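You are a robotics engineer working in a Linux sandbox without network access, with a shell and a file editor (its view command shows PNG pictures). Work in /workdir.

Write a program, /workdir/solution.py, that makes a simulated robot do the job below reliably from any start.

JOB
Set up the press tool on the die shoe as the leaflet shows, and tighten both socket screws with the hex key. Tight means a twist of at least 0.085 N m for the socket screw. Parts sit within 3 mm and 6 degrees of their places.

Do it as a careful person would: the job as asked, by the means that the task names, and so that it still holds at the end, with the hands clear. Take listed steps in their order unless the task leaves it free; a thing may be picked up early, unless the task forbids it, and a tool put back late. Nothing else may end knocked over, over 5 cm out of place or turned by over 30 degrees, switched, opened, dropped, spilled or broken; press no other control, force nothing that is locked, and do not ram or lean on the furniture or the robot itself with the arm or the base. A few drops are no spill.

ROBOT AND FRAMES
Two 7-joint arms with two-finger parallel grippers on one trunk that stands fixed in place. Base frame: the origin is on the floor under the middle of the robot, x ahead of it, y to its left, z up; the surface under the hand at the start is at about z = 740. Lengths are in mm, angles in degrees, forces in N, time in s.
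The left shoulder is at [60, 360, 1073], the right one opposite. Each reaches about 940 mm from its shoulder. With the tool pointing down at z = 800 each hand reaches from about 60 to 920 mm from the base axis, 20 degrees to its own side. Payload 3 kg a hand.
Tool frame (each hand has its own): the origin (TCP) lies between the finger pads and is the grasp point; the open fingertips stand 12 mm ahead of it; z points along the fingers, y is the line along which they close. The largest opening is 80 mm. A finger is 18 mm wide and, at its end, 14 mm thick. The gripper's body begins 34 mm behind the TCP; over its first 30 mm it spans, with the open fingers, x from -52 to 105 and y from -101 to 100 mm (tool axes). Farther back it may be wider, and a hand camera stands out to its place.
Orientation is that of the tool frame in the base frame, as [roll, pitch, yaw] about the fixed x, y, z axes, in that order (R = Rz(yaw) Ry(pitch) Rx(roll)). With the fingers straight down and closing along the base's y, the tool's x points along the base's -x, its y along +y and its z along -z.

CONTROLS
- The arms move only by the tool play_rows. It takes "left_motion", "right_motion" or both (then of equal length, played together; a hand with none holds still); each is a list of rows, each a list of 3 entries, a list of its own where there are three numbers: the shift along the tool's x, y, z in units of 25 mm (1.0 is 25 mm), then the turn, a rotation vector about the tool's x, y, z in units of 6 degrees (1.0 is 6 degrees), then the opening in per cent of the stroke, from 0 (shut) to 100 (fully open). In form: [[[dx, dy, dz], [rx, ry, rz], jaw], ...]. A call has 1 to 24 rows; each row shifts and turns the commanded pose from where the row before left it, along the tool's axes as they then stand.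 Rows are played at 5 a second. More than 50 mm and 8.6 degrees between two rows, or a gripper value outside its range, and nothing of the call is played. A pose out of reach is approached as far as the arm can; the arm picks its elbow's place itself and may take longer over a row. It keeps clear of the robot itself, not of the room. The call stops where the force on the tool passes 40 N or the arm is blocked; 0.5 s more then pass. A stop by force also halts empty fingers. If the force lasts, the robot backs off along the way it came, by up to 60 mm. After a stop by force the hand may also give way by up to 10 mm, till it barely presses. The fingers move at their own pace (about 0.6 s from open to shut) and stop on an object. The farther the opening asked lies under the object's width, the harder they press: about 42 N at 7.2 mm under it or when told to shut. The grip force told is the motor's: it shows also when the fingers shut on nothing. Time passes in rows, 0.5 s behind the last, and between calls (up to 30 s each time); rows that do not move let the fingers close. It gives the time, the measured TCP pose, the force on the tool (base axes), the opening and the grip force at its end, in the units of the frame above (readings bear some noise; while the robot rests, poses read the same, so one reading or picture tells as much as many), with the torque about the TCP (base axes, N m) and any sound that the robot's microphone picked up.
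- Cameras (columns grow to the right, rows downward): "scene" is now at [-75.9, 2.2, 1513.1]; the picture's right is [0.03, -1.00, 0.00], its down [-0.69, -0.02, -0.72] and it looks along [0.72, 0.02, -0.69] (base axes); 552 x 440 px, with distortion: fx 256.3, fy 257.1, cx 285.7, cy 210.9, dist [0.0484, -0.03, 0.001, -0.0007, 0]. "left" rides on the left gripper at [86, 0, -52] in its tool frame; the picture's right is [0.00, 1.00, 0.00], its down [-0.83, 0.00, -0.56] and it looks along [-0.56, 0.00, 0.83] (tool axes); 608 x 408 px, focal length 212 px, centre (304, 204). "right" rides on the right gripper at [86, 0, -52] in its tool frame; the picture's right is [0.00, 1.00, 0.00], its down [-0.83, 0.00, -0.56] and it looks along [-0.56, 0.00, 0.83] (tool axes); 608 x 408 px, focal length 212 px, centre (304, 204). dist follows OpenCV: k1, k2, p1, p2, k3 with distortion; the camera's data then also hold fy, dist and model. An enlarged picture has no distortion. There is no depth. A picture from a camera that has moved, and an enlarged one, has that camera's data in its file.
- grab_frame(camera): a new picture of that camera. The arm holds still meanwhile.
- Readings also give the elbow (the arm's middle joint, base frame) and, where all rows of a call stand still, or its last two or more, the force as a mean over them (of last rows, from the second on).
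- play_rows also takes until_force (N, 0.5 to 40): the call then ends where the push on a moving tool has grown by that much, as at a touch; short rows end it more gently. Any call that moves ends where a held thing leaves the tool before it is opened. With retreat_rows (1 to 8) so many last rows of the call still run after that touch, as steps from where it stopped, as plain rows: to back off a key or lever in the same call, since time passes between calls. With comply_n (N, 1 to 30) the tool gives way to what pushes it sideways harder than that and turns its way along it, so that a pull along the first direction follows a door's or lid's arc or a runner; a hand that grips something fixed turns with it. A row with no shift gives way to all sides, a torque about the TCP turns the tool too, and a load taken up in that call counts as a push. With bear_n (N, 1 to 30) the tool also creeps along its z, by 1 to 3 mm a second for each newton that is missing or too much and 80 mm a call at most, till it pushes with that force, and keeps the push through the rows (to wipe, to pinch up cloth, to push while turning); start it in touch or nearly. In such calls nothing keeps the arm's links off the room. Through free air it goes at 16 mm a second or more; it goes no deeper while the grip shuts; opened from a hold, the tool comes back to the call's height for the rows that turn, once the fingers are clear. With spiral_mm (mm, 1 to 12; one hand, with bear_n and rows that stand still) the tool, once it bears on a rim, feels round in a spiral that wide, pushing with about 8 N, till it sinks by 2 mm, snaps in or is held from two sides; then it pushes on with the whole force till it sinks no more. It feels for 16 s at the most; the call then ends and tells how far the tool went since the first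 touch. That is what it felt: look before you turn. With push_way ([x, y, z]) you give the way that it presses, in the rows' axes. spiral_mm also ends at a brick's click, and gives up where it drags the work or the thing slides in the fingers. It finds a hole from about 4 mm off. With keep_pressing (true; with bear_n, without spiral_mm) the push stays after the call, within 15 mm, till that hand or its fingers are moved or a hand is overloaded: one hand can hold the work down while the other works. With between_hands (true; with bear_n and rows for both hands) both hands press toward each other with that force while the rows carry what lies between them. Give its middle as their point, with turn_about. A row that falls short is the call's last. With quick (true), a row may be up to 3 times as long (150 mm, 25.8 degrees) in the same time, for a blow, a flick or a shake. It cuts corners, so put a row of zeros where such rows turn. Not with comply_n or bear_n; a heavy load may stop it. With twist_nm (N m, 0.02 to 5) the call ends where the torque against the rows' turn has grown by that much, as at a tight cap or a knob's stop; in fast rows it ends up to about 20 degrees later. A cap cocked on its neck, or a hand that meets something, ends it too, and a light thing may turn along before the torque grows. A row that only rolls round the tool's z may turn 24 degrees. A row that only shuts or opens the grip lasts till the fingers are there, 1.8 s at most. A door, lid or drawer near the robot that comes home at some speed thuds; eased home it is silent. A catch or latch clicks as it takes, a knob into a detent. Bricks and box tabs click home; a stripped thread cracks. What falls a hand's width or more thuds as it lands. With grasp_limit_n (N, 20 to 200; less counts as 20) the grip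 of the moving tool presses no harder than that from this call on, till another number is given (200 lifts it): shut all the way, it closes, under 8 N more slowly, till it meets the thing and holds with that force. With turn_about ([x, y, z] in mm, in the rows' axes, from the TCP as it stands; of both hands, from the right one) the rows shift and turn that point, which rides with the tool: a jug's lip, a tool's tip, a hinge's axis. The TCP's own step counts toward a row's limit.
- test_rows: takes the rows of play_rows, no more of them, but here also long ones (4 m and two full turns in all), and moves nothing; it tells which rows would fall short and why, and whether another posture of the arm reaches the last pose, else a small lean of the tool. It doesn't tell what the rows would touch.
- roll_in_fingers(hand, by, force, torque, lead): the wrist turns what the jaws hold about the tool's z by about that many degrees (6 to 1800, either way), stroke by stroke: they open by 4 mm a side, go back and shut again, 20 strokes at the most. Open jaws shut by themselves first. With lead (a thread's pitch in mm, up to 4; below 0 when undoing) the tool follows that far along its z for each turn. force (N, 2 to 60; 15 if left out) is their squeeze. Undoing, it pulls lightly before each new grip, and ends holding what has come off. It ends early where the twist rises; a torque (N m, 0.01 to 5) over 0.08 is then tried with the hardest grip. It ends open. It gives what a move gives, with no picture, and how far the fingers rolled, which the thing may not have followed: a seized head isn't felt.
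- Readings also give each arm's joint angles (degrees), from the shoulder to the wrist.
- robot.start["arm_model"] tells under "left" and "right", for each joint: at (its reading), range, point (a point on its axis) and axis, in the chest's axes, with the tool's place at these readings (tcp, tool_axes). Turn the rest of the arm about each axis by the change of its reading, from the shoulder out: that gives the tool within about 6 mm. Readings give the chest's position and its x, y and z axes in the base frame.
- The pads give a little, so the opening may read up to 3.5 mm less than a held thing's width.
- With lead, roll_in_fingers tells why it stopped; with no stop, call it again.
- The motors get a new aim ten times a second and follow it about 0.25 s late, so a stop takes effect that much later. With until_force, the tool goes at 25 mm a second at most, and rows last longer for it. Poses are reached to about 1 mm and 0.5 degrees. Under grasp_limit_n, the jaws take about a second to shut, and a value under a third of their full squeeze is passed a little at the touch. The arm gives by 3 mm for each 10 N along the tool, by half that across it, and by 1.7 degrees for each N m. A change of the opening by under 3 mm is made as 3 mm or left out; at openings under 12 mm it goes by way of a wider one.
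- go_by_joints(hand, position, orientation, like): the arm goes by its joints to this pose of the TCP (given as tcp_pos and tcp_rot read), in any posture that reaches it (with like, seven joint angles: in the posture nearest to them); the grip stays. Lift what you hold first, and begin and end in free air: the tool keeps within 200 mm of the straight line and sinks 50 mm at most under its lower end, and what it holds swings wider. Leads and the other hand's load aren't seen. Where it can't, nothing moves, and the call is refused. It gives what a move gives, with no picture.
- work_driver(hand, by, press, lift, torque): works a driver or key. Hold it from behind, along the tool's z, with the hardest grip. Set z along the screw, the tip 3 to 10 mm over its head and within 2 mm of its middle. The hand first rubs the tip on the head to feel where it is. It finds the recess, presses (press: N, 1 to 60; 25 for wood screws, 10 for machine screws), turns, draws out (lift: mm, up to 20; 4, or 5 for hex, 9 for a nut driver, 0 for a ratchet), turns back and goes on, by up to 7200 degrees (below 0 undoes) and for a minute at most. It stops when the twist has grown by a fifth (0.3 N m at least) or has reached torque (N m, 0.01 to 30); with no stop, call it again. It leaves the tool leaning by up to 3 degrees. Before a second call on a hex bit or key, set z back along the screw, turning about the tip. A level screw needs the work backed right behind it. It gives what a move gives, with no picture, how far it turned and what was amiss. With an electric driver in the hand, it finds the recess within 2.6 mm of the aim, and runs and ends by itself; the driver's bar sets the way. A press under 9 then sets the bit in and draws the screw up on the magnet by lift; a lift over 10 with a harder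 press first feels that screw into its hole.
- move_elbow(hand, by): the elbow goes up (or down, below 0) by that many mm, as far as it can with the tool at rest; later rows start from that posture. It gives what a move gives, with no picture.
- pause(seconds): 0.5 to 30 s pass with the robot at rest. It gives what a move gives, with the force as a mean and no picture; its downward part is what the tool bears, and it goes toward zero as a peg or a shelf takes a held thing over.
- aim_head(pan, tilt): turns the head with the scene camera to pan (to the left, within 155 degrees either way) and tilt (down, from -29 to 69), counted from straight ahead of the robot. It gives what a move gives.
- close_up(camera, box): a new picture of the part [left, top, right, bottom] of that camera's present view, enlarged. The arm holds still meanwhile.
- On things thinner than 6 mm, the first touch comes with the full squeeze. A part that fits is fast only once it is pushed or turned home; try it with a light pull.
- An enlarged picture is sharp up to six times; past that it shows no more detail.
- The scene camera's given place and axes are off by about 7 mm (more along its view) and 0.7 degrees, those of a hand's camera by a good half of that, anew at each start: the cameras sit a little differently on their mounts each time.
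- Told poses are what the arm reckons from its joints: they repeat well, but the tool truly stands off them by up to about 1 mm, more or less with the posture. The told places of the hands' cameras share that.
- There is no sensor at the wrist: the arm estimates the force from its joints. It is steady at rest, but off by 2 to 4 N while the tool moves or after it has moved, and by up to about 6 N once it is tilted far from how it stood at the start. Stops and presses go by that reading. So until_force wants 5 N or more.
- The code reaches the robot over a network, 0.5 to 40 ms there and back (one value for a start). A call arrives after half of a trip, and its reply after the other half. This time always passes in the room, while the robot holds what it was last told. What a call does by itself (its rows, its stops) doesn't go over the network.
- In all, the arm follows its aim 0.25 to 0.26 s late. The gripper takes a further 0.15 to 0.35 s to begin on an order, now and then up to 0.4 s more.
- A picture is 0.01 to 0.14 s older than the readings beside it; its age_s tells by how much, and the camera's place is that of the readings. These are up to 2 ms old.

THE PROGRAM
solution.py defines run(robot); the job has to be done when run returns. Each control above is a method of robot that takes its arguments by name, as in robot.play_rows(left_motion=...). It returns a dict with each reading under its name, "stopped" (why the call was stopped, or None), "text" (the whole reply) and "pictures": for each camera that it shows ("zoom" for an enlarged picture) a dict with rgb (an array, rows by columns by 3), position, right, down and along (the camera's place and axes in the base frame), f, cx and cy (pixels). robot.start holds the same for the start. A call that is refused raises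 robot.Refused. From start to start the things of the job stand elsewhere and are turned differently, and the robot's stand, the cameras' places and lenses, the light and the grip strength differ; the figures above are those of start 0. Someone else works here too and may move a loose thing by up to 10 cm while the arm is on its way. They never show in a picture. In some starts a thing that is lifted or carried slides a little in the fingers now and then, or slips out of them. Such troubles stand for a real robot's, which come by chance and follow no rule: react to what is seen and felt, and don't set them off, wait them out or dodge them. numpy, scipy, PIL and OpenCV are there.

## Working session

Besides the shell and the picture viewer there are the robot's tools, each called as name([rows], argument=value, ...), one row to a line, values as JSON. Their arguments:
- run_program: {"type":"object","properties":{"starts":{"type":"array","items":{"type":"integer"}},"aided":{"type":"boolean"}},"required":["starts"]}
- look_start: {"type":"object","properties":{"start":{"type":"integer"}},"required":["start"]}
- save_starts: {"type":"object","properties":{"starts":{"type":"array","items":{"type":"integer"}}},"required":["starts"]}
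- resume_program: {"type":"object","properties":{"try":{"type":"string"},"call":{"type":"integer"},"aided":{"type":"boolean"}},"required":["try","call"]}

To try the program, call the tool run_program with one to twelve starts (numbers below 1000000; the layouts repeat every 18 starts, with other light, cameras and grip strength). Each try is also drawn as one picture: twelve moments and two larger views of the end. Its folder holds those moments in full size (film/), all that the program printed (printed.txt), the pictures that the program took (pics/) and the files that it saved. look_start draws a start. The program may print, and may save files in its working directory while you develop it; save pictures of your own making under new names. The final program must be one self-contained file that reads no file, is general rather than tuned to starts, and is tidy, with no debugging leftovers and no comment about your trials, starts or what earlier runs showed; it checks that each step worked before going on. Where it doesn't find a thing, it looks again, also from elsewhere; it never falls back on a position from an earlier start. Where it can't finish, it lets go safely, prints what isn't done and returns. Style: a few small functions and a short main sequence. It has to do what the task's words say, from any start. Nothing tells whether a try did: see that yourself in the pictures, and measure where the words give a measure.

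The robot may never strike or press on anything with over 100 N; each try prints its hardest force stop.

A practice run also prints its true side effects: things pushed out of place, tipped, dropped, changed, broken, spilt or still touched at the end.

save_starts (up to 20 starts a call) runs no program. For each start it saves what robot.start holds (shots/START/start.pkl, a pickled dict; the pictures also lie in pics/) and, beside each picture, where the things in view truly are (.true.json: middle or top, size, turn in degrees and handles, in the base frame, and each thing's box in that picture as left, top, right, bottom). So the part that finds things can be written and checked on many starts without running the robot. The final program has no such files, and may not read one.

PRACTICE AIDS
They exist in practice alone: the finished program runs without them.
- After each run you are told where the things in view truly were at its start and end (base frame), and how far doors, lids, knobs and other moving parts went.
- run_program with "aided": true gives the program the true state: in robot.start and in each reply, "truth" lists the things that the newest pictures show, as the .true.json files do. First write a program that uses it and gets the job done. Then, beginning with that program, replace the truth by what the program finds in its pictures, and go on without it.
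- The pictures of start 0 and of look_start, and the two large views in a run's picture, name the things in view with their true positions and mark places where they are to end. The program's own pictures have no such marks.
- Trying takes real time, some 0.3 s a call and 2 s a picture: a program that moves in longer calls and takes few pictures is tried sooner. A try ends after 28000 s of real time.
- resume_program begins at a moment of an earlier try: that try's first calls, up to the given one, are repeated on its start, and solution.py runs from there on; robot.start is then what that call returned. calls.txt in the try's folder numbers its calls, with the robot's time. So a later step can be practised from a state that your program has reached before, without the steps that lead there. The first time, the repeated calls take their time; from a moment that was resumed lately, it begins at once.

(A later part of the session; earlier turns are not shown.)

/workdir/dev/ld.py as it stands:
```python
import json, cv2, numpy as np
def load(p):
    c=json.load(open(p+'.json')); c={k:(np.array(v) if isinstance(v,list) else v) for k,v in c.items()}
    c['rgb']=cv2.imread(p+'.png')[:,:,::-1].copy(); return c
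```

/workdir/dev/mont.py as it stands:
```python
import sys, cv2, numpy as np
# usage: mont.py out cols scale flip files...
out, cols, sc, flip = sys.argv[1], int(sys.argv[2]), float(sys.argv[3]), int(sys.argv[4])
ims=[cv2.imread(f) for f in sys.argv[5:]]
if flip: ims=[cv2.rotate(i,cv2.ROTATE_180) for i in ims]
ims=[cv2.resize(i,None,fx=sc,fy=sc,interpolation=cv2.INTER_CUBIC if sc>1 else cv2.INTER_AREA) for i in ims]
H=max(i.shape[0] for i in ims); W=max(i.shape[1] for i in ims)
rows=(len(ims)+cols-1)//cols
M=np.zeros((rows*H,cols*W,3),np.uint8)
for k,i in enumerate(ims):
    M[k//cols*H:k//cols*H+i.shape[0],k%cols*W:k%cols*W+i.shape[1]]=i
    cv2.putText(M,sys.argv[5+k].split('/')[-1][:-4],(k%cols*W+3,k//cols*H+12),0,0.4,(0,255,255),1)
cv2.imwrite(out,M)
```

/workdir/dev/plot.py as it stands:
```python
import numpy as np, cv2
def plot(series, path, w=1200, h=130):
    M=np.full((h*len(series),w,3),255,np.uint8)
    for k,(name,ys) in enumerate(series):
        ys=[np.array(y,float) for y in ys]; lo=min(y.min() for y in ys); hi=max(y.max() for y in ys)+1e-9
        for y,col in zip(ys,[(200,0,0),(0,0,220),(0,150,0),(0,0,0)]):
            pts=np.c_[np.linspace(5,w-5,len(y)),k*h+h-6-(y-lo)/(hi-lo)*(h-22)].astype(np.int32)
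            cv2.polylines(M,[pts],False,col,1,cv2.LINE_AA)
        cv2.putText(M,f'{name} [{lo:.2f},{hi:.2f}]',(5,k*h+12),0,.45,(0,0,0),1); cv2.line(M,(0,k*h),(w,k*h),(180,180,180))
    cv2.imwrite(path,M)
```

View /workdir/pics/m.png

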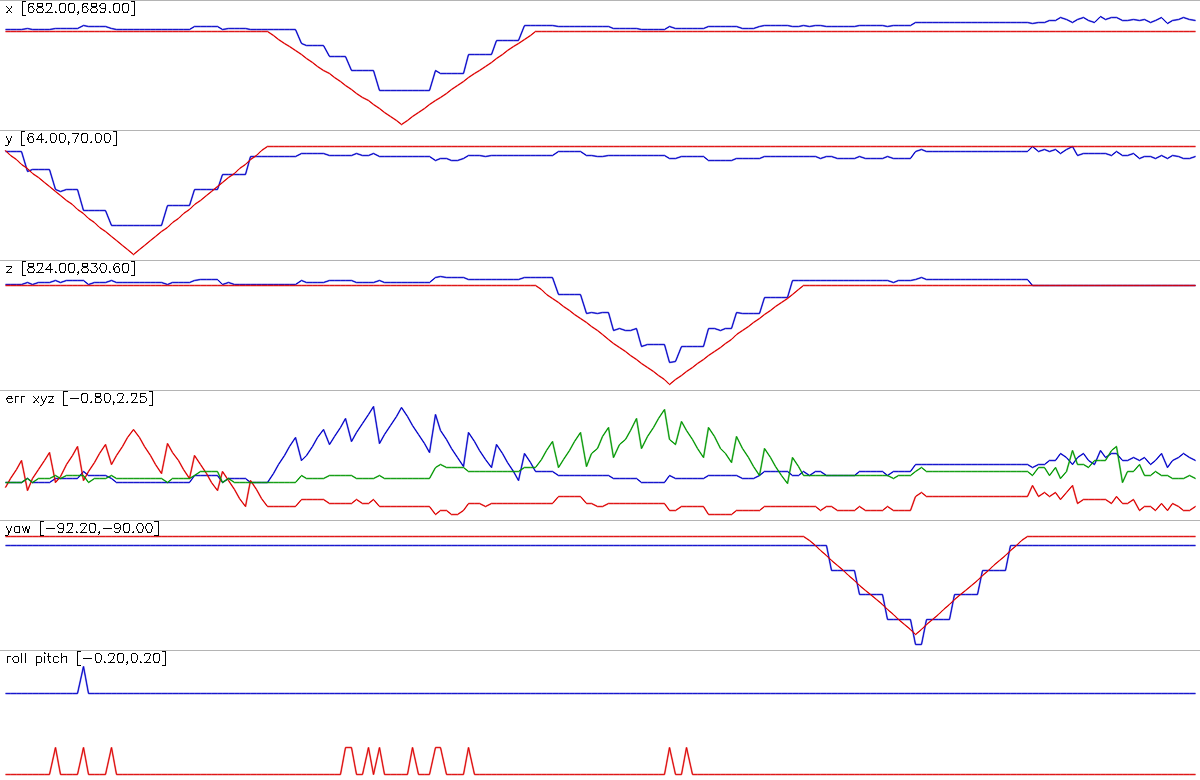

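```bash
cd /workdir
cat > dev/core.py <<'E'
import cv2
import numpy as np
import pickle
from scipy import ndimage
from scipy.optimize import least_squares
from scipy.spatial.transform import Rotation
np.set_printoptions(precision=2, suppress=True, linewidth=200)

UP = np.array([0., 0., 1.])
MOUNT = np.array([86.4, 0., -52.])
MOUNT_AXES = np.array([[0., 1., 0.], [-.8266, 0., -.5628], [-.5628, 0., .8266]]).T


def turn(vector):
    return Rotation.from_rotvec(vector, degrees=True).as_matrix()


def down(yaw=0., tilt=0.):
    return turn([0, 0, yaw]) @ turn([0, -tilt, 0]) @ np.diag([-1., 1., -1.])


class View:
    def __init__(self, rgb, pos, axes, f, centre):
        self.rgb, self.pos, self.axes, self.f, self.centre = rgb, pos, axes, f, np.array(centre)

    def project(self, points):
        q = (np.asarray(points) - self.pos) @ self.axes
        return self.centre + self.f * q[..., :2] / np.maximum(q[..., 2:], 1.)

    def on_plane(self, uv, z):
        uv = (np.asarray(uv, float) - self.centre) / self.f
        ray = np.concatenate([uv, np.ones_like(uv[..., :1])], -1) @ self.axes.T
        return self.pos + ray * (z - self.pos[2]) / ray[..., 2:]

    def sample(self, points):
        uv = (self.project(points) - .5).astype(np.float32)
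        return cv2.remap(self.rgb.astype(np.float32), uv[..., 0], uv[..., 1], cv2.INTER_LINEAR)


def grid(centre, half, res):
    hx, hy = np.round(np.broadcast_to(half, 2) / res).astype(int)
    x, y = np.mgrid[-hx:hx + 1, -hy:hy + 1] * res
    return np.stack([centre[0] + x, centre[1] + y, np.full(x.shape, float(centre[2]))], -1)


def fit_rim(view, centre, radius, span=1.5, sign=1):
    centre = np.array(centre, float)
    a = np.linspace(0, 2 * np.pi, 90, endpoint=False)
    out = np.stack([np.cos(a), np.sin(a), 0 * a], 1)
    for _ in range(3):
        radii = radius + np.arange(-span, span, .04)
        slope = ndimage.gaussian_filter1d(view.sample(centre + out[:, None] * radii[:, None]), 4, axis=1, order=1)
        edge = radii[(sign * slope.mean(2) if sign else np.linalg.norm(slope, axis=2)).argmax(1)]
        fit = least_squares(lambda x: out[:, :2] @ x[:2] + x[2] - edge, [0, 0, radius], loss='cauchy', f_scale=.1)
        centre[:2] += fit.x[:2]
        radius, span = fit.x[2], max(.6, span * .6)
    return centre, radius, np.mean(abs(fit.fun) < .2)


def match_holes(view, centre, holes, search, res=.25):
    holes = np.array(holes, float)
    half = (abs(holes[:, :2]) + holes[:, 2:] + 2).max(0)
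    xy = grid([0, 0, 0], half, res)
    rings = [np.hypot(xy[..., 0] - x, xy[..., 1] - y) - r for x, y, r in holes]
    kernel = sum(d * np.exp(-2 * d * d) for d in rings).astype(np.float32)
    score = cv2.matchTemplate(view.sample(grid(centre, half + search, res)).mean(2), kernel, cv2.TM_CCORR)
    ij = np.array(np.unravel_index(score.argmax(), score.shape)) - (np.array(score.shape) - 1) / 2
    return np.r_[centre[:2] + ij * res, centre[2]]


class Arm:
    def __init__(self, robot, side):
        self.robot, self.side = robot, side
        self.mount, self.twist = MOUNT.copy(), np.eye(3)
        self.read(robot.start)
        self.jaw = min(80., self.width)

    def read(self, reply):
        self.reply = reply
        self.pos = np.array(reply[self.side + '_tcp_pos'], float)
        self.rot = Rotation.from_euler('xyz', reply[self.side + '_tcp_rot'], degrees=True).as_matrix()
        self.force = np.array(reply[self.side + '_contact_force'], float)
        self.width = reply[self.side + '_gripper_width']
        self.stopped = reply['stopped']

    def play(self, rows, **options):
        self.read(self.robot.play_rows(**{self.side + '_motion': rows}, **options))
        return not self.stopped

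    def still(self, count):
        return [[[0, 0, 0], [0, 0, 0], self.jaw / .8]] * count

    def rows(self, goal, rot, step):
        pos, now = self.pos.copy(), self.rot
        angle = np.degrees(Rotation.from_matrix(now.T @ rot).magnitude())
        count = int(max(1, np.ceil(np.linalg.norm(goal - pos) / step), np.ceil(angle / 8)))
        rows = []
        for left in range(count, 0, -1):
            shift = np.round(now.T @ (goal - pos) / left, 1)
            spin = np.round(Rotation.from_matrix(now.T @ rot).as_rotvec(degrees=True) / left, 1)
            pos, now = pos + now @ shift, now @ turn(spin)
            rows.append([(shift / 25).tolist(), (spin / 6).tolist(), self.jaw / .8])
        return rows

    def move(self, goal, rot=None, step=35., settle=2, **options):
        rows = self.rows(np.array(goal, float), self.rot if rot is None else rot, step) + self.still(settle)
        return all(self.play(rows[i:i + 24], **options) for i in range(0, len(rows), 24))

    def grip(self, width, **options):
        self.jaw = float(width)
        self.play(self.still(2), **options)

    def camera(self):
        return View(None, self.pos + self.rot @ self.mount, self.rot @ MOUNT_AXES @ self.twist, 212.1, [304, 204])

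    def look(self, centre=None, half=20.):
        if centre is None:
            pic = self.robot.grab_frame(camera=self.side)['pictures'][self.side]
        else:
            corners = np.array(centre) + np.array(half) * (np.indices((2, 2, 2)).reshape(3, -1).T * 2 - 1)
            uv = np.clip(self.camera().project(corners), 0, [608, 408])
            box = np.r_[np.floor(uv.min(0)), np.ceil(uv.max(0))].astype(int).tolist()
            pic = self.robot.close_up(camera=self.side, box=box)['pictures']['zoom']
        axes = np.stack([pic['right'], pic['down'], pic['along']], 1)
        view = View(pic['rgb'], self.pos + self.rot @ self.mount, axes @ self.twist, pic['f'], [pic['cx'], pic['cy']])
        view.tp, view.tR, view.told = self.pos, self.rot, pic['position']
        return view

    def show(s, tag=''):
        r = s.reply
        print(tag, 't', r['t'], 'p', s.pos, 'r', np.array(r[s.side+'_tcp_rot']), 'F', s.force, 'T', np.array(r[s.side+'_ft_torque']), 'w', s.width, r[s.side+'_grip_force'], (s.stopped or '')[:70])
    def tail(s):
        print('   >>', s.reply['text'].split('head pan')[1].split('\n',1)[1:])


SHOE_HOLES = np.array([[0, 58, 6.15], [0, 26, 8.7], [0, 0, 11.2], [0, -26, 8.7], [0, -58, 6.15], [40, 45, 4.2], [40, -45, 4.2]])


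def calibrate(arm, shoe, yaws):
    shots = []
    for yaw, z in yaws:
        arm.move(shoe + [0, 0, z], down(yaw))
        view = arm.look(shoe + [15, 0, 0], [35, 72, 0])
        mid = match_holes(view, shoe, SHOE_HOLES, 10)
        rims = [fit_rim(view, mid + [x, y, 0], r)[0] for x, y, r in SHOE_HOLES]
        shots.append((view, arm.rot, view.project(rims)))

    def misses(x):
        holes = x[6:9] + np.c_[SHOE_HOLES[:, :2], np.zeros(7)] @ turn([0, 0, x[9]]).T
        return np.ravel([(View(None, v.pos + rot @ x[:3], v.axes @ turn(x[3:6]), v.f, v.centre).on_plane(uv, x[8]) - holes)[:, :2]
                         for v, rot, uv in shots])
    fit = least_squares(lambda x: np.r_[misses(x), (x[8] - shoe[2]) * 3], np.r_[np.zeros(6), shoe, 0])
    print('cal', arm.side, fit.x, 'rms', misses(fit.x).std())
    arm.mount, arm.twist = arm.mount + fit.x[:3], turn(fit.x[3:6])
    return fit.x[6:9]
E
cat dev/core.py > solution.py; cat >> solution.py <<'E'

def run(robot):
    L, R = Arm(robot,'left'), Arm(robot,'right')
    L.move([560, 420, 1050], down())
    S = calibrate(R, np.array([688,70,768.]), [(0,150),(-80,110),(0,80),(90,140),(90,70)])
    print(R.mount.tolist(), Rotation.from_matrix(R.twist).as_rotvec(degrees=True).tolist())
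    for P, d, hole in (([526,-164,790],17,[0,26,0]),([565,-189,790],17,[0,-26,0])):
        P=np.array(P,float)
        R.move(R.pos*[1,1,0]+[0,0,910]); R.jaw=d+14
        R.move(P+[0,0,120], down(90)); R.move(P+[0,0,40], down(90))
        v=R.look(P,16); c=fit_rim(v,P,d/2-.8,1.5,0); print(c)
        R.move(P+[0,0,3], down(90), until_force=8); R.show('at')
        R.grip(0); R.show('grip')
        R.move(P+[0,0,120], down(90)); R.show('lift')
        R.look(R.pos-[0,0,14],18)
        H=S+hole
        R.move(H+[0,0,140], down(90)); R.move(H+[0,0,37], down(90)); R.show('over')
        v=R.look(H+[0,0,10],22)
        R.move(H+[0,0,32], down(90)); R.show('over')
        R.move(H+[0,0,12.5], down(90), step=3, until_force=8); R.show('in')
        R.look(H+[0,0,10],22)
        R.play(R.still(5), bear_n=15); R.show('bear'); R.tail()
        R.grip(d+10); R.show('open')
        R.move(R.pos+[0,0,40]); R.look(H+[0,0,10],22)
E
```

```text
(no output)
```

run_program(starts=[0])

```text
start 0: the program ran to its end; ended at 64 s after 47 calls; force stops 0; side effects: none; picture: runs/007_start0/film.png
truly, at the start (base frame, mm): large die button middle [724.0, -150.0, 778.0], turned 85.0 degrees; large punch middle [611.0, -208.0, 771.0], turned -90.0 degrees; small die button middle [526.0, -164.0, 778.0], turned -114.0 degrees; small punch middle [611.0, -98.0, 771.0], turned -90.0 degrees; small die button middle [565.0, -189.0, 778.0], turned -142.0 degrees; small punch middle [611.0, -153.0, 771.0], turned -90.0 degrees; guide pillar middle [767.0, -153.0, 800.0], turned -90.0 degrees; gauge pin middle [533.0, -263.0, 764.0], turned -90.0 degrees; die spring middle [722.0, -85.0, 781.0], turned -91.0 degrees; guide pillar middle [767.0, -208.0, 800.0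], turned -90.0 degrees; gauge pin middle [611.0, -263.0, 764.0], turned -90.0 degrees; die spring middle [659.0, -125.0, 781.0], turned -60.0 degrees; stripper plate middle [653.0, 310.0, 764.0], turned -90.0 degrees; punch plate middle [568.0, 310.0, 767.0], turned -90.0 degrees; shank plate middle [738.0, 310.0, 778.0], turned -90.0 degrees; socket screw middle [689.0, -208.0, 766.0], turned -90.0 degrees
truly, at the end (base frame, mm): large die button middle [724.0, -150.0, 778.0], turned 85.0 degrees; large punch middle [611.0, -208.0, 771.0], turned -90.0 degrees; small die button middle [688.0, 96.0, 778.0], turned -113.0 degrees; small punch middle [611.0, -98.0, 771.0], turned -90.0 degrees; small die button middle [579.0, -111.0, 775.0], turned -179.0 degrees; small punch middle [611.0, -153.0, 771.0], turned -90.0 degrees; guide pillar middle [767.0, -153.0, 800.0], turned -90.0 degrees; die spring middle [722.0, -85.0, 781.0], turned -91.0 degrees; guide pillar middle [767.0, -208.0, 800.0], turned -90.0 degrees; die spring middle [659.0, -125.0, 781.0], turned -60.0 degrees; stripper plate middle [653.0, 310.0, 764.0], turned -90.0 degrees; punch plate middle [568.0, 310.0, 767.0], turned -90.0 degrees; shank plate middle [738.0, 310.0, 778.0], turned -90.0 degrees; socket screw middle [689.0, -208.0, 766.0], turned -90.0 degrees; socket screw middle [689.0, -263.0, 766.0], turned -90.0 degrees; press tool leaflet middle [911.0, 154.0, 873.0], turned -89.0 degrees
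cal right [ -1.19 -13.     1.72  -0.16   3.75  -6.63 688.73  70.47 768.     7.71] rms 0.10286059087536124
[85.21448309417762, -12.999778977548425, -50.28420320552954] [-0.16104402629458944, 3.7463293550131302, -6.6288660974283244]
(array([ 526.01, -164.04,  790.  ]), np.float64(7.330730621863189), np.float64(1.0))
at t 25.6 p [ 525.8 -164.3  792.4] r [-179.8    0.   -89.9] F [-0.3 -0.8  1.4] T [-0.05  0.02  0.12] w 30.6 0.1 
grip t 27.1 p [ 525.8 -164.3  792.4] r [179.9   0.  -90.2] F [-0.8 -1.   1.2] T [-0.03 -0.05  0.04] w 15.8 41.6 
lift t 28.9 p [ 525.9 -163.5  910.4] r [179.9   0.  -90.2] F [ 0.1 -0.4 -0.6] T [-0.09  0.02 -0.03] w 15.8 42.8 
over t 33.2 p [688.5  96.1 804.8] r [180.   -0.2 -90.3] F [-0.6 -0.6  0.8] T [0.12 0.01 0.21] w 15.8 42.1 
over t 34.4 p [688.6  97.2 800.6] r [-180.     0.3  -89.7] F [-0.4 -1.   0.7] T [0.12 0.06 0.2 ] w 15.8 41.9 
in t 35.9 p [689.2  95.9 793.4] r [-180.     0.3  -89.7] F [-1.5 -1.   1.6] T [0.12 0.   0.25] w 15.8 42.1 stopped in row 5 (right hand): the force on the tool changed by as muc
bear t 37.5 p [689.2  95.8 793.3] r [179.9   0.2 -89.8] F [-8.3 -8.1 16. ] T [0.05 0.12 0.24] w 15.8 42.0 
   >> []
open t 39.1 p [689.6  95.8 793.1] r [179.9   0.3 -89.7] F [-1.4 -1.6  1.4] T [ 0.2  -0.03  0.2 ] w 26.8 0.0 
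(array([ 564.46, -188.84,  790.  ]), np.float64(7.880372667366651), np.float64(0.4111111111111111))
at t 48.8 p [ 565.3 -189.   792.6] r [179.8   0.1 -89.8] F [-1.2 -1.1  0.5] T [ 0.12 -0.09  0.19] w 30.8 0.1 
grip t 50.1 p [ 565.2 -189.1  792.6] r [179.8   0.1 -89.8] F [-1.2 -0.9  0.6] T [ 0.1  -0.07  0.19] w 0.0 32.8 
lift t 51.9 p [ 564.7 -189.2  909.9] r [179.9   0.2 -89.9] F [-1.1 -0.9 -1.2] T [ 0.01 -0.04  0.14] w 0.0 32.4 
over t 56.0 p [688.8  43.7 805.6] r [-179.9    0.   -90. ] F [-0.5 -0.8 -0.3] T [-0.02  0.04  0.18] w 0.0 32.4 
over t 57.2 p [688.8  45.3 799.9] r [-179.9    0.   -90. ] F [-0.8 -0.7 -0.2] T [-0.12 -0.01  0.12] w 0.0 32.8 
in t 59.5 p [689.   44.6 780.7] r [-179.9    0.   -90. ] F [-1.6 -0.3  0.9] T [-0.04 -0.18  0.04] w 0.0 32.7 
bear t 61.1 p [689.1  44.6 780.7] r [-180.    0.  -90.] F [-8.2 -4.9 14.8] T [-0.1  -0.02  0.06] w 0.0 32.4 
   >> []
open t 63.0 p [689.8  44.5 780.5] r [-180.    0.  -90.] F [-1.  -0.7  0.1] T [ 0.01 -0.15  0.05] w 27.1 0.1
```

```bash
cd /workdir; D=$(ls -d runs/* | tail -1); head -12 $D/printed.txt; python3 dev/mont.py pics/m.png 5 0.6 1 $(ls $D/pics/*zoom.png | tail -10)
```

```text
cal right [ -1.19 -13.     1.72  -0.16   3.75  -6.63 688.73  70.47 768.     7.71] rms 0.10286059087536124
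[85.21448309417762, -12.999778977548425, -50.28420320552954] [-0.16104402629458944, 3.7463293550131302, -6.6288660974283244]
(array([ 526.01, -164.04,  790.  ]), np.float64(7.330730621863189), np.float64(1.0))
at t 25.6 p [ 525.8 -164.3  792.4] r [-179.8    0.   -89.9] F [-0.3 -0.8  1.4] T [-0.05  0.02  0.12] w 30.6 0.1 
grip t 27.1 p [ 525.8 -164.3  792.4] r [179.9   0.  -90.2] F [-0.8 -1.   1.2] T [-0.03 -0.05  0.04] w 15.8 41.6 
lift t 28.9 p [ 525.9 -163.5  910.4] r [179.9   0.  -90.2] F [ 0.1 -0.4 -0.6] T [-0.09  0.02 -0.03] w 15.8 42.8 
over t 33.2 p [688.5  96.1 804.8] r [180.   -0.2 -90.3] F [-0.6 -0.6  0.8] T [0.12 0.01 0.21] w 15.8 42.1 
over t 34.4 p [688.6  97.2 800.6] r [-180.     0.3  -89.7] F [-0.4 -1.   0.7] T [0.12 0.06 0.2 ] w 15.8 41.9 
in t 35.9 p [689.2  95.9 793.4] r [-180.     0.3  -89.7] F [-1.5 -1.   1.6] T [0.12 0.   0.25] w 15.8 42.1 stopped in row 5 (right hand): the force on the tool changed by as muc
bear t 37.5 p [689.2  95.8 793.3] r [179.9   0.2 -89.8] F [-8.3 -8.1 16. ] T [0.05 0.12 0.24] w 15.8 42.0 
   >> []
open t 39.1 p [689.6  95.8 793.1] r [179.9   0.3 -89.7] F [-1.4 -1.6  1.4] T [ 0.2  -0.03  0.2 ] w 26.8 0.0 
```

View /workdir/pics/m.png

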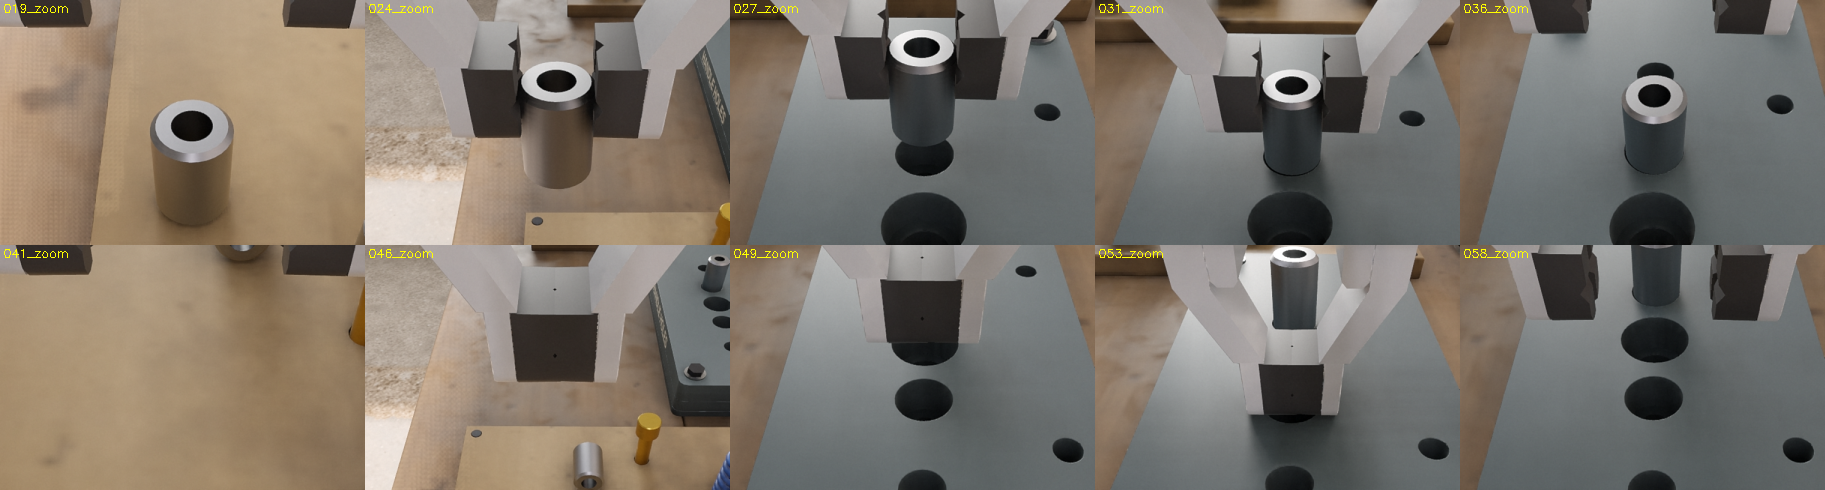

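```bash
cd /workdir; D=runs/007_start0; ls $D/film; cat $D/calls.txt | tr '\n' ';'; python3 - <<'E'
import cv2, glob, numpy as np
fs=sorted(glob.glob('runs/007_start0/film/*.png')); ims=[cv2.imread(f) for f in fs]; print(ims[0].shape)
cr=[cv2.resize(i[175:265,290:380],None,fx=3.2,fy=3.2,interpolation=cv2.INTER_CUBIC) for i in ims]
cv2.imwrite('pics/m.png',np.vstack([np.hstack(cr[:6]),np.hstack(cr[6:])]))
E
python3 dev/mont.py pics/m2.png 2 1 1 $D/pics/041_zoom.png $D/pics/046_zoom.png
```

```text
00_0s.png
01_6s.png
02_12s.png
03_17s.png
04_23s.png
05_29s.png
06_40s.png
07_46s.png
08_52s.png
09_57s.png
10_63s.png
11_64s.png
1 2.5 s play_rows;2 5.7 s play_rows;3 5.7 s close_up;4 8.8 s play_rows;5 8.8 s close_up;6 12.1 s play_rows;7 12.2 s close_up;8 15.6 s play_rows;9 15.7 s close_up;10 17.1 s play_rows;11 17.1 s close_up;12 18.8 s play_rows;13 21.5 s play_rows;14 23.1 s play_rows;15 23.1 s close_up;16 25.6 s play_rows;17 27.1 s play_rows;18 28.9 s play_rows;19 28.9 s close_up;20 31.6 s play_rows;21 33.2 s play_rows;22 33.2 s close_up;23 34.4 s play_rows;24 35.9 s play_rows;25 36.0 s close_up;26 37.5 s play_rows;27 39.1 s play_rows;28 40.4 s play_rows;29 40.5 s close_up;30 42.0 s play_rows;31 44.7 s play_rows;32 46.3 s play_rows;33 46.3 s close_up;34 48.8 s play_rows;35 50.1 s play_rows;36 51.9 s play_rows;37 51.9 s close_up;38 54.4 s play_rows;39 56.0 s play_rows;40 56.0 s close_up;41 57.2 s play_rows;42 59.5 s play_rows;43 59.5 s close_up;44 61.1 s play_rows;45 63.0 s play_rows;46 64.4 s play_rows;47 64.4 s close_up;(400, 640, 3)
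```

View /workdir/pics/m.png

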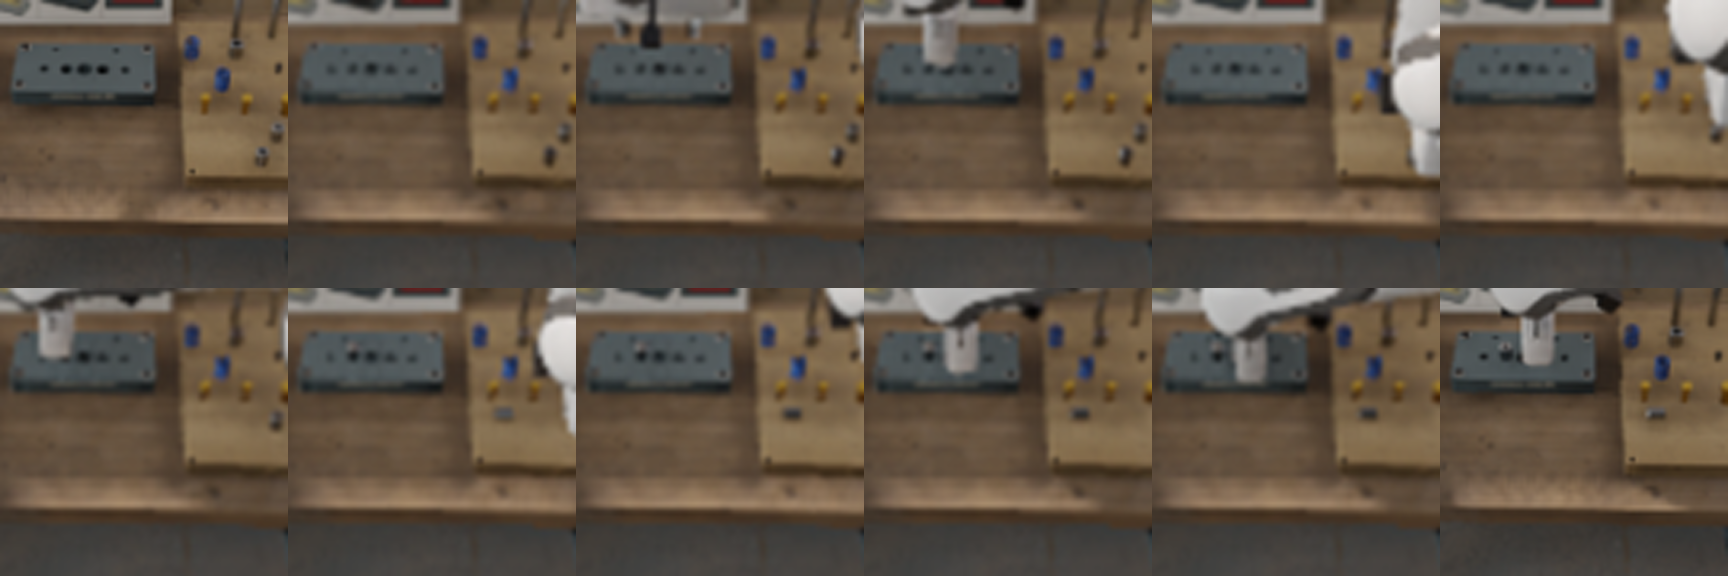

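View /workdir/pics/m2.png

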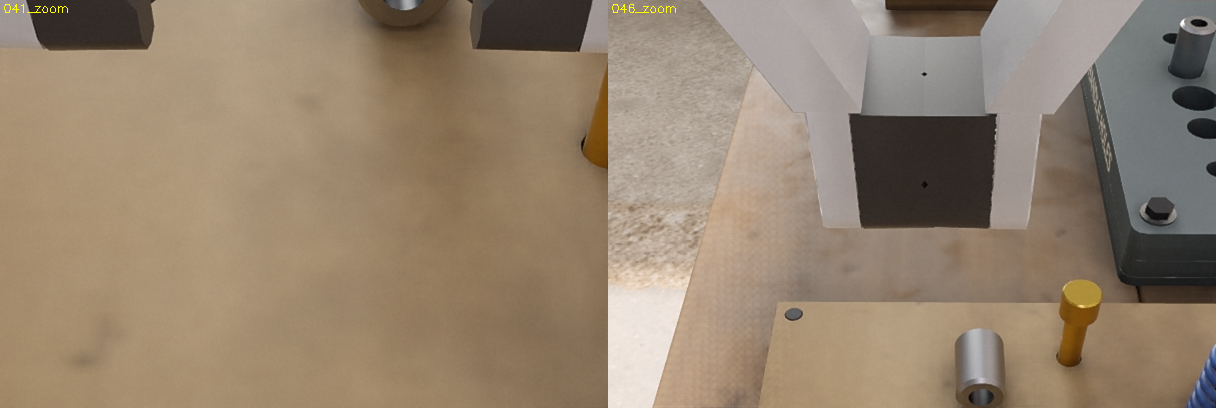

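```bash
cd /workdir; cat dev/core.py > solution.py; cat >> solution.py <<'E'

def run(robot):
    L, R = Arm(robot,'left'), Arm(robot,'right')
    R.jaw=0; R.show()
    for f in (8,15,25):
        R.play(R.still(10), bear_n=f, comply_n=2); R.show('bear+comply %d'%f); R.tail()
    R.look(R.pos-[0,0,18],20)
    R.play(R.still(5), bear_n=15, spiral_mm=3); R.show('spiral'); R.tail()
    R.look(R.pos-[0,0,18],20)
E
```

```text
(no output)
```

resume_program(try="runs/007_start0", call=24)

```text
start 0: the program ran to its end; ended at 48 s after 6 calls; force stops 0; side effects: pt die l is still touched; picture: runs/008_start0/film.png
truly, at the start (base frame, mm): large die button middle [724.0, -150.0, 778.0], turned 85.0 degrees; large punch middle [611.0, -208.0, 771.0], turned -90.0 degrees; small die button middle [526.0, -164.0, 778.0], turned -114.0 degrees; small punch middle [611.0, -98.0, 771.0], turned -90.0 degrees; small die button middle [565.0, -189.0, 778.0], turned -142.0 degrees; small punch middle [611.0, -153.0, 771.0], turned -90.0 degrees; guide pillar middle [767.0, -153.0, 800.0], turned -90.0 degrees; gauge pin middle [533.0, -263.0, 764.0], turned -90.0 degrees; die spring middle [722.0, -85.0, 781.0], turned -91.0 degrees; guide pillar middle [767.0, -208.0, 800.0], turned -90.0 degrees; gauge pin middle [611.0, -263.0, 764.0], turned -90.0 degrees; die spring middle [659.0, -125.0, 781.0], turned -60.0 degrees; stripper plate middle [653.0, 310.0, 764.0], turned -90.0 degrees; punch plate middle [568.0, 310.0, 767.0], turned -90.0 degrees; shank plate middle [738.0, 310.0, 778.0], turned -90.0 degrees; socket screw middle [689.0, -208.0, 766.0], turned -90.0 degrees
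truly, at the end (base frame, mm): large die button middle [724.0, -150.0, 778.0], turned 85.0 degrees; large punch middle [611.0, -208.0, 771.0], turned -90.0 degrees; small die button middle [688.0, 96.0, 766.0], turned -114.0 degrees; small punch middle [611.0, -98.0, 771.0], turned -90.0 degrees; small die button middle [565.0, -189.0, 778.0], turned -142.0 degrees; small punch middle [611.0, -153.0, 771.0], turned -90.0 degrees; guide pillar middle [767.0, -153.0, 800.0], turned -90.0 degrees; die spring middle [722.0, -85.0, 781.0], turned -91.0 degrees; guide pillar middle [767.0, -208.0, 800.0], turned -90.0 degrees; die spring middle [659.0, -125.0, 781.0], turned -60.0 degrees; stripper plate middle [653.0, 310.0, 764.0], turned -90.0 degrees; punch plate middle [568.0, 310.0, 767.0], turned -90.0 degrees; shank plate middle [738.0, 310.0, 778.0], turned -90.0 degrees; socket screw middle [689.0, -208.0, 766.0], turned -90.0 degrees; socket screw middle [689.0, -263.0, 766.0], turned -90.0 degrees; press tool leaflet middle [911.0, 154.0, 873.0], turned -89.0 degrees
 t 35.9 p [689.3  96.  793.4] r [-180.     0.3  -89.7] F [-1.5 -1.   1.6] T [0.12 0.   0.25] w 15.8 41.5 stopped in row 5 (right hand): the force on the tool changed by as muc
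bear+comply 8 t 38.5 p [689.2  95.9 793.3] r [-179.9    0.4  -89.8] F [-2.4 -2.6  7.8] T [ 0.12 -0.02  0.25] w 15.8 42.0 
   >> []
bear+comply 15 t 41.0 p [689.1  96.1 787. ] r [-179.8    0.2  -89.9] F [-1.7 -2.  14. ] T [ 0.15 -0.03  0.2 ] w 15.8 42.8 
   >> []
bear+comply 25 t 43.6 p [689.1  96.  780.7] r [-179.9    0.1  -89.9] F [-2.7 -2.1 24.7] T [0.07 0.06 0.16] w 15.8 42.2 
   >> []
spiral t 48.4 p [688.7  95.9 780.8] r [-179.7    0.1  -90.5] F [-0.9 -0.5  1.1] T [ 0.11 -0.04  0.13] w 15.8 41.9 stopped in row 5 (right hand): it sank and bears again, or is held fro
   >> ['stopped in row 5 (right hand): it sank and bears again, or is held from two sides; the commanded pose is now the measured one']
```

```bash
cd /workdir
python3 - <<'E'
s=open('dev/core.py').read()
a=s.index('    def rows(self'); b=s.index('    def grip(self')
s=s[:a]+'''    def angles(self):
        middle = 45. if self.side == 'right' else -45.
        yaw = (np.degrees(np.arctan2(-self.rot[0, 1], self.rot[1, 1])) - middle + 180) % 360 - 180 + middle
        z = turn([0, 0, -yaw]) @ self.rot[:, 2]
        return np.array([yaw, np.degrees(np.arctan2(z[0], -z[2]))])

    def rows(self, goal, angles, step):
        pos, rot, first = self.pos.copy(), self.rot, self.angles()
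        count = int(max(1, np.ceil(np.linalg.norm(goal - pos) / step), np.ceil(np.linalg.norm(angles - first) / 7.5)))
        rows = []
        for i in range(count):
            shift = np.round(rot.T @ (goal - pos) / (count - i), 1)
            aim = down(*(first + (angles - first) * (i + 1) / count))
            spin = np.round(Rotation.from_matrix(rot.T @ aim).as_rotvec(degrees=True), 1)
            pos, rot = pos + rot @ shift, rot @ turn(spin)
            rows.append([(shift / 25).tolist(), (spin / 6).tolist(), self.jaw / .8])
        return rows

    def move(self, goal, yaw=None, tilt=0., step=35., settle=2, **options):
        self.yaw = self.yaw if yaw is None else yaw
        rows = self.rows(np.array(goal, float), np.array([self.yaw, tilt]), step) + self.still(settle)
        return all(self.play(rows[i:i + 24], **options) for i in range(0, len(rows), 24))

    def travel(self, goal, yaw, height=925.):
        if self.pos[2] < height - 3:
            self.move([*self.pos[:2], height], settle=0)
        self.move([*goal[:2], max(height, goal[2])], yaw, settle=0)
        self.move(goal)

'''+s[b:]
s=s.replace("self.jaw = min(80., self.width)","self.jaw, self.yaw = min(80., self.width), self.angles()[0]")
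a=s.index('def calibrate'); b=s.index('        view = arm.look(shoe')
s=s[:a]+'''def calibrate(arm, shoe):
    shots = []
    side = 1 if arm.side == 'right' else -1
    for x, y, z, yaw in (-20, 40, 150, 0), (0, 0, 110, -70), (10, -30, 80, 0), (-35, 0, 130, 90), (20, 0, 70, 90):
        arm.move(shoe + [x, y * side, z], yaw * side)
'''+s[b:]
s+='''

def clearance(tcp, yaw, opening, obstacles):
    w = opening / 2
    boxes = np.array([[-9, 9, w + 15, -12], [-11, 11, w + 27, 10], [-25, 25, 103, 33], [-52, -25, 17, 45], [70, 112, 15, 30], [25, 85, 8, 66]])
    o = np.array(obstacles, float)
    x, y, _ = ((o[:, :3] - tcp) @ down(yaw)).T[:, :, None]
    gap = np.hypot(np.maximum(0, np.maximum(boxes[:, 0] - x, x - boxes[:, 1])), np.maximum(0, abs(y) - boxes[:, 2])) - o[:, 3:]
    return np.maximum(gap, tcp[2] + boxes[:, 3] - o[:, 2:3]).min()


def free_yaw(tcp, opening, obstacles):
    return max(range(-90, 186, 5), key=lambda yaw: min(clearance(tcp, yaw, opening, obstacles), 10) - abs(yaw - 90) / 100)
'''
open('dev/core.py','w').write(s)
E
cat > dev/t1.py <<'E'

def truth(robot):
    return robot.start['truth']

def insert(arm, hole, below, depth, force, yaw, tag):
    """below: tip under the TCP"""
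    arm.travel(hole+[0,0,below+9], yaw, height=max(925, 870+below)); arm.show(tag+' over')
    arm.move(hole+[0,0,below+4]); arm.show(tag+' over')
    arm.look(hole+[0,0,6],14)
    arm.move(hole+[0,0,below-depth], step=4, settle=0, until_force=6); arm.show(tag+' in %.1f'%(hole[2]+below-arm.pos[2]))
    for f in force:
        arm.play(arm.still(10), bear_n=f, comply_n=2); arm.show(tag+' bear %d: %.1f'%(f,hole[2]+below-arm.pos[2]))

def pick(arm, top, d, hold, obst, tag, yaw=None):
    tcp=top+[0,0,12-hold]
    if yaw is None: yaw=free_yaw(tcp,d+12,obst)
    print(tag,'yaw',yaw,clearance(tcp,yaw,d+12,obst))
    arm.jaw=d+12
    arm.travel(top+[0,0,45],yaw)
    arm.look(top-[0,0,5],d/2+10)
    arm.move(tcp, step=6, until_force=8); arm.show(tag+' at')
    arm.grip(0); arm.show(tag+' grip')
    off=arm.pos[2]-top[2]
    arm.move(arm.pos+[0,0,35], step=7); arm.show(tag+' lift')
    return off

def run(robot):
    L, R = Arm(robot,'left'), Arm(robot,'right')
    T={}
    for t in robot.start['truth']: T.setdefault(t['name'],[]).append(np.array(t['centre'][:2]+[t['foot_top_z'][1]]))
    S0=np.r_[T['large punch'][0][:2]+[77,278],768.]
    L.move([560, 420, 1050], 0)
    R.move(S0+[0,0,220],0)
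    S = calibrate(R, S0); print(S, R.mount.tolist(), Rotation.from_matrix(R.twist).as_rotvec(degrees=True).tolist())
    T['gauge pin']=[S0+[-77,-333,15],S0+[-155,-333,15]]
    T['guide pillar']=[S0+[79,-223,87],S0+[79,-278,87]]
    T['socket screw']=[S0+[1,-278,13],S0+[1,-333,13]]
    key=[[*(S0+[79+x,-333,80]),8] for x in (-30,-15,0,15,30)]
    rad={'large die button':11,'small die button':8.5,'gauge pin':4,'guide pillar':6,'die spring':11,'large punch':9,'small punch':6.5,'socket screw':5}
    def obst(): return key+[[*p,rad[k]] for k in rad for p in T.get(k,[])]
    for name,d,length,hold,hole,depth,forces in (
        ('large die button',22,24,7.5,[0,0],14,(12,25)),('small die button',17,24,7.5,[0,26],14,(12,25)),('small die button',17,24,7.5,[0,-26],14,(12,25)),
        ('gauge pin',8,38,12,[40,45],24,(8,15,25)),('gauge pin',8,38,12,[40,-45],24,(8,15,25)),
        ('guide pillar',12,110,18,[0,58],26,(8,15,25)),('guide pillar',12,110,18,[0,-58],26,(8,15,25))):
        top=T[name].pop(0)
        off=pick(R,top,d,hold,obst(),name)
        insert(R,S+[*hole,0],length+off,depth,forces,90,name)
        R.grip(d+10); R.move(R.pos+[0,0,40])
    R.move(R.pos+[0,0,30]); R.look(S+[0,0,30],[30,70,40])
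E
cat dev/core.py dev/t1.py > solution.py; python3 - <<'E'
import json
for i in (1,2,5,8,13):
    j=json.load(open(f'shots/{i}/pics/000_right.true.json')); print(i,sorted(x['name'] for x in j['things'] if 'button' in x['name'] or 'spring' in x['name']))
E
```

```text
1 ['die spring', 'die spring', 'large die button', 'small die button', 'small die button']
2 ['die spring', 'die spring', 'large die button', 'small die button', 'small die button']
5 ['die spring', 'die spring', 'large die button', 'small die button', 'small die button']
8 ['die spring', 'die spring', 'large die button', 'small die button', 'small die button']
13 ['die spring', 'die spring', 'large die button', 'small die button', 'small die button']
```

run_program(starts=[1], aided=true)

```text
start 1: the program ran to its end; ended at 229 s after 137 calls; force stops 0; side effects: none; picture: runs/009_start1/film.png
truly, at the start (base frame, mm): large die button middle [703.0, -201.0, 778.0], turned -107.0 degrees; large punch middle [611.0, -258.0, 771.0], turned -90.0 degrees; small die button middle [659.0, -207.0, 778.0], turned 1.0 degrees; small punch middle [611.0, -148.0, 771.0], turned -90.0 degrees; small die button middle [520.0, -241.0, 778.0], turned -94.0 degrees; small punch middle [611.0, -203.0, 771.0], turned -90.0 degrees; guide pillar middle [767.0, -203.0, 800.0], turned -90.0 degrees; gauge pin middle [533.0, -313.0, 764.0], turned -90.0 degrees; die spring middle [543.0, -190.0, 781.0], turned -88.0 degrees; guide pillar middle [767.0, -258.0, 800.0], turned -90.0 degrees; gauge pin middle [611.0, -313.0, 764.0], turned -90.0 degrees; die spring middle [651.0, -282.0, 781.0], turned 3.0 degrees; stripper plate middle [653.0, 260.0, 764.0], turned -90.0 degrees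; punch plate middle [568.0, 260.0, 767.0], turned -90.0 degrees; shank plate middle [738.0, 260.0, 778.0], turned -90.0 degrees; socket screw middle [689.0, -258.0, 766.0], turned -90.0 degrees
truly, at the end (base frame, mm): large die button middle [749.0, -241.0, 778.0], turned -171.0 degrees; large punch middle [611.0, -258.0, 771.0], turned -90.0 degrees; small die button middle [688.0, 46.0, 766.0], turned -28.0 degrees; small punch middle [611.0, -148.0, 771.0], turned -90.0 degrees; small die button middle [688.0, -6.0, 767.0], turned -101.0 degrees; small punch middle [611.0, -203.0, 771.0], turned -90.0 degrees; guide pillar middle [688.0, 78.0, 800.0], turned -90.0 degrees; gauge pin middle [728.0, -25.0, 773.0], turned -89.0 degrees; die spring middle [543.0, -190.0, 781.0], turned -88.0 degrees; guide pillar middle [688.0, -38.0, 800.0], turned -91.0 degrees; gauge pin middle [728.0, 65.0, 773.0], turned -83.0 degrees; die spring middle [651.0, -282.0, 781.0], turned 3.0 degrees; stripper plate middle [653.0, 260.0, 764.0], turned -90.0 degrees; punch plate middle [568.0, 260.0, 767.0], turned -90.0 degrees; shank plate middle [738.0, 260.0, 778.0], turned -90.0 degrees; socket screw middle [689.0, -258.0, 766.0], turned -90.0 degrees
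-90.4] F [ 0.2 -2.3 24.6] T [0.14 0.2  0.2 ] w 6.7 38.1 
guide pillar yaw 90 24.0
guide pillar at t 175.2 p [ 767.1 -203.4  849.1] r [-179.7   -0.3  -90.3] F [ 1.1  0.4 -0.5] T [-0.05  0.04  0.21] w 23.8 0.0 
guide pillar grip t 176.5 p [ 767.  -203.4  849.1] r [-179.8   -0.3  -90.3] F [ 0.9  0.4 -0.4] T [-0.03  0.07  0.2 ] w 11.2 38.1 
guide pillar lift t 178.4 p [ 767.  -203.3  883.6] r [179.9   0.1 -89.9] F [ 0.6 -0.3 -2.2] T [-0.03  0.05  0.01] w 11.2 37.6 
guide pillar over t 183.7 p [688.4  77.5 881.2] r [179.9   0.  -90. ] F [ 0.8 -1.  -0.7] T [ 0.07 -0.07  0.01] w 11.2 38.3 
guide pillar over t 184.8 p [688.1  78.3 876.3] r [179.9   0.  -90. ] F [ 0.4 -0.6 -0.5] T [ 0.05 -0.03  0.1 ] w 11.2 38.3 
guide pillar in 23.1 t 187.0 p [688.3  78.5 849. ] r [179.9   0.  -90. ] F [ 0.8 -2.3  3.4] T [0.01 0.1  0.13] w 11.2 38.0 
guide pillar bear 8: 23.2 t 189.5 p [688.   78.3 848.9] r [-179.9    0.2  -90. ] F [ 1.  -0.7  6. ] T [ 0.04 -0.08  0.11] w 11.2 38.5 
guide pillar bear 15: 23.2 t 192.0 p [688.6  78.7 848.9] r [-179.8    0.1  -90.5] F [-0.1 -1.2 14. ] T [-0.12  0.02 -0.01] w 11.2 37.9 
guide pillar bear 25: 24.4 t 194.6 p [688.6  78.5 847.7] r [-179.7    0.3  -90.2] F [ 1.  -2.3 22.9] T [-0.05  0.07  0.17] w 11.5 38.0 
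guide pillar yaw 90 31.0
guide pillar at t 205.7 p [ 766.8 -257.6  849.3] r [179.6  -0.2 -89.7] F [1.1 0.5 1.1] T [-0.13  0.06  0.17] w 22.4 0.1 
guide pillar grip t 206.8 p [ 766.9 -257.6  849.4] r [179.6  -0.3 -89.7] F [1.3 0.5 1.3] T [-0.12  0.04  0.16] w 11.2 38.4 
guide pillar lift t 208.7 p [ 766.7 -257.7  884.4] r [-179.8    0.2  -90.2] F [ 2.1  0.2 -1.8] T [-0.14  0.11 -0.04] w 11.2 38.2 
guide pillar over t 213.3 p [688.1 -37.5 882. ] r [-179.7    0.2  -89.8] F [ 1.3 -0.7 -2.2] T [ 0.04 -0.02  0.07] w 11.2 38.4 
guide pillar over t 214.5 p [688.5 -38.4 876.4] r [179.8  -0.2 -89.8] F [ 1.2  0.3 -1.3] T [-0.08  0.07  0.11] w 11.2 37.9 
guide pillar in 23.1 t 217.0 p [688.4 -37.  849.3] r [-179.7   -0.1  -90.3] F [-0.2 -0.6 -0.4] T [-0.02 -0.05  0.2 ] w 11.2 37.8 stopped in row 8 (right hand): the force on the tool changed by as muc
guide pillar bear 8: 23.1 t 219.5 p [688.6 -37.3 849.3] r [179.9   0.1 -90.3] F [ 0.2 -1.3  7.6] T [-0.07 -0.04  0.23] w 11.2 38.1 
guide pillar bear 15: 23.1 t 222.0 p [688.7 -36.9 849.3] r [-179.9   -0.2  -90.3] F [-1.6 -1.  14. ] T [-0.06  0.01  0.18] w 11.2 38.0 
guide pillar bear 25: 24.6 t 224.6 p [688.5 -37.3 847.8] r [-179.5    0.3  -90.3] F [-0.9 -0.9 23.3] T [-0.02  0.    0.22] w 11.5 38.1
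```

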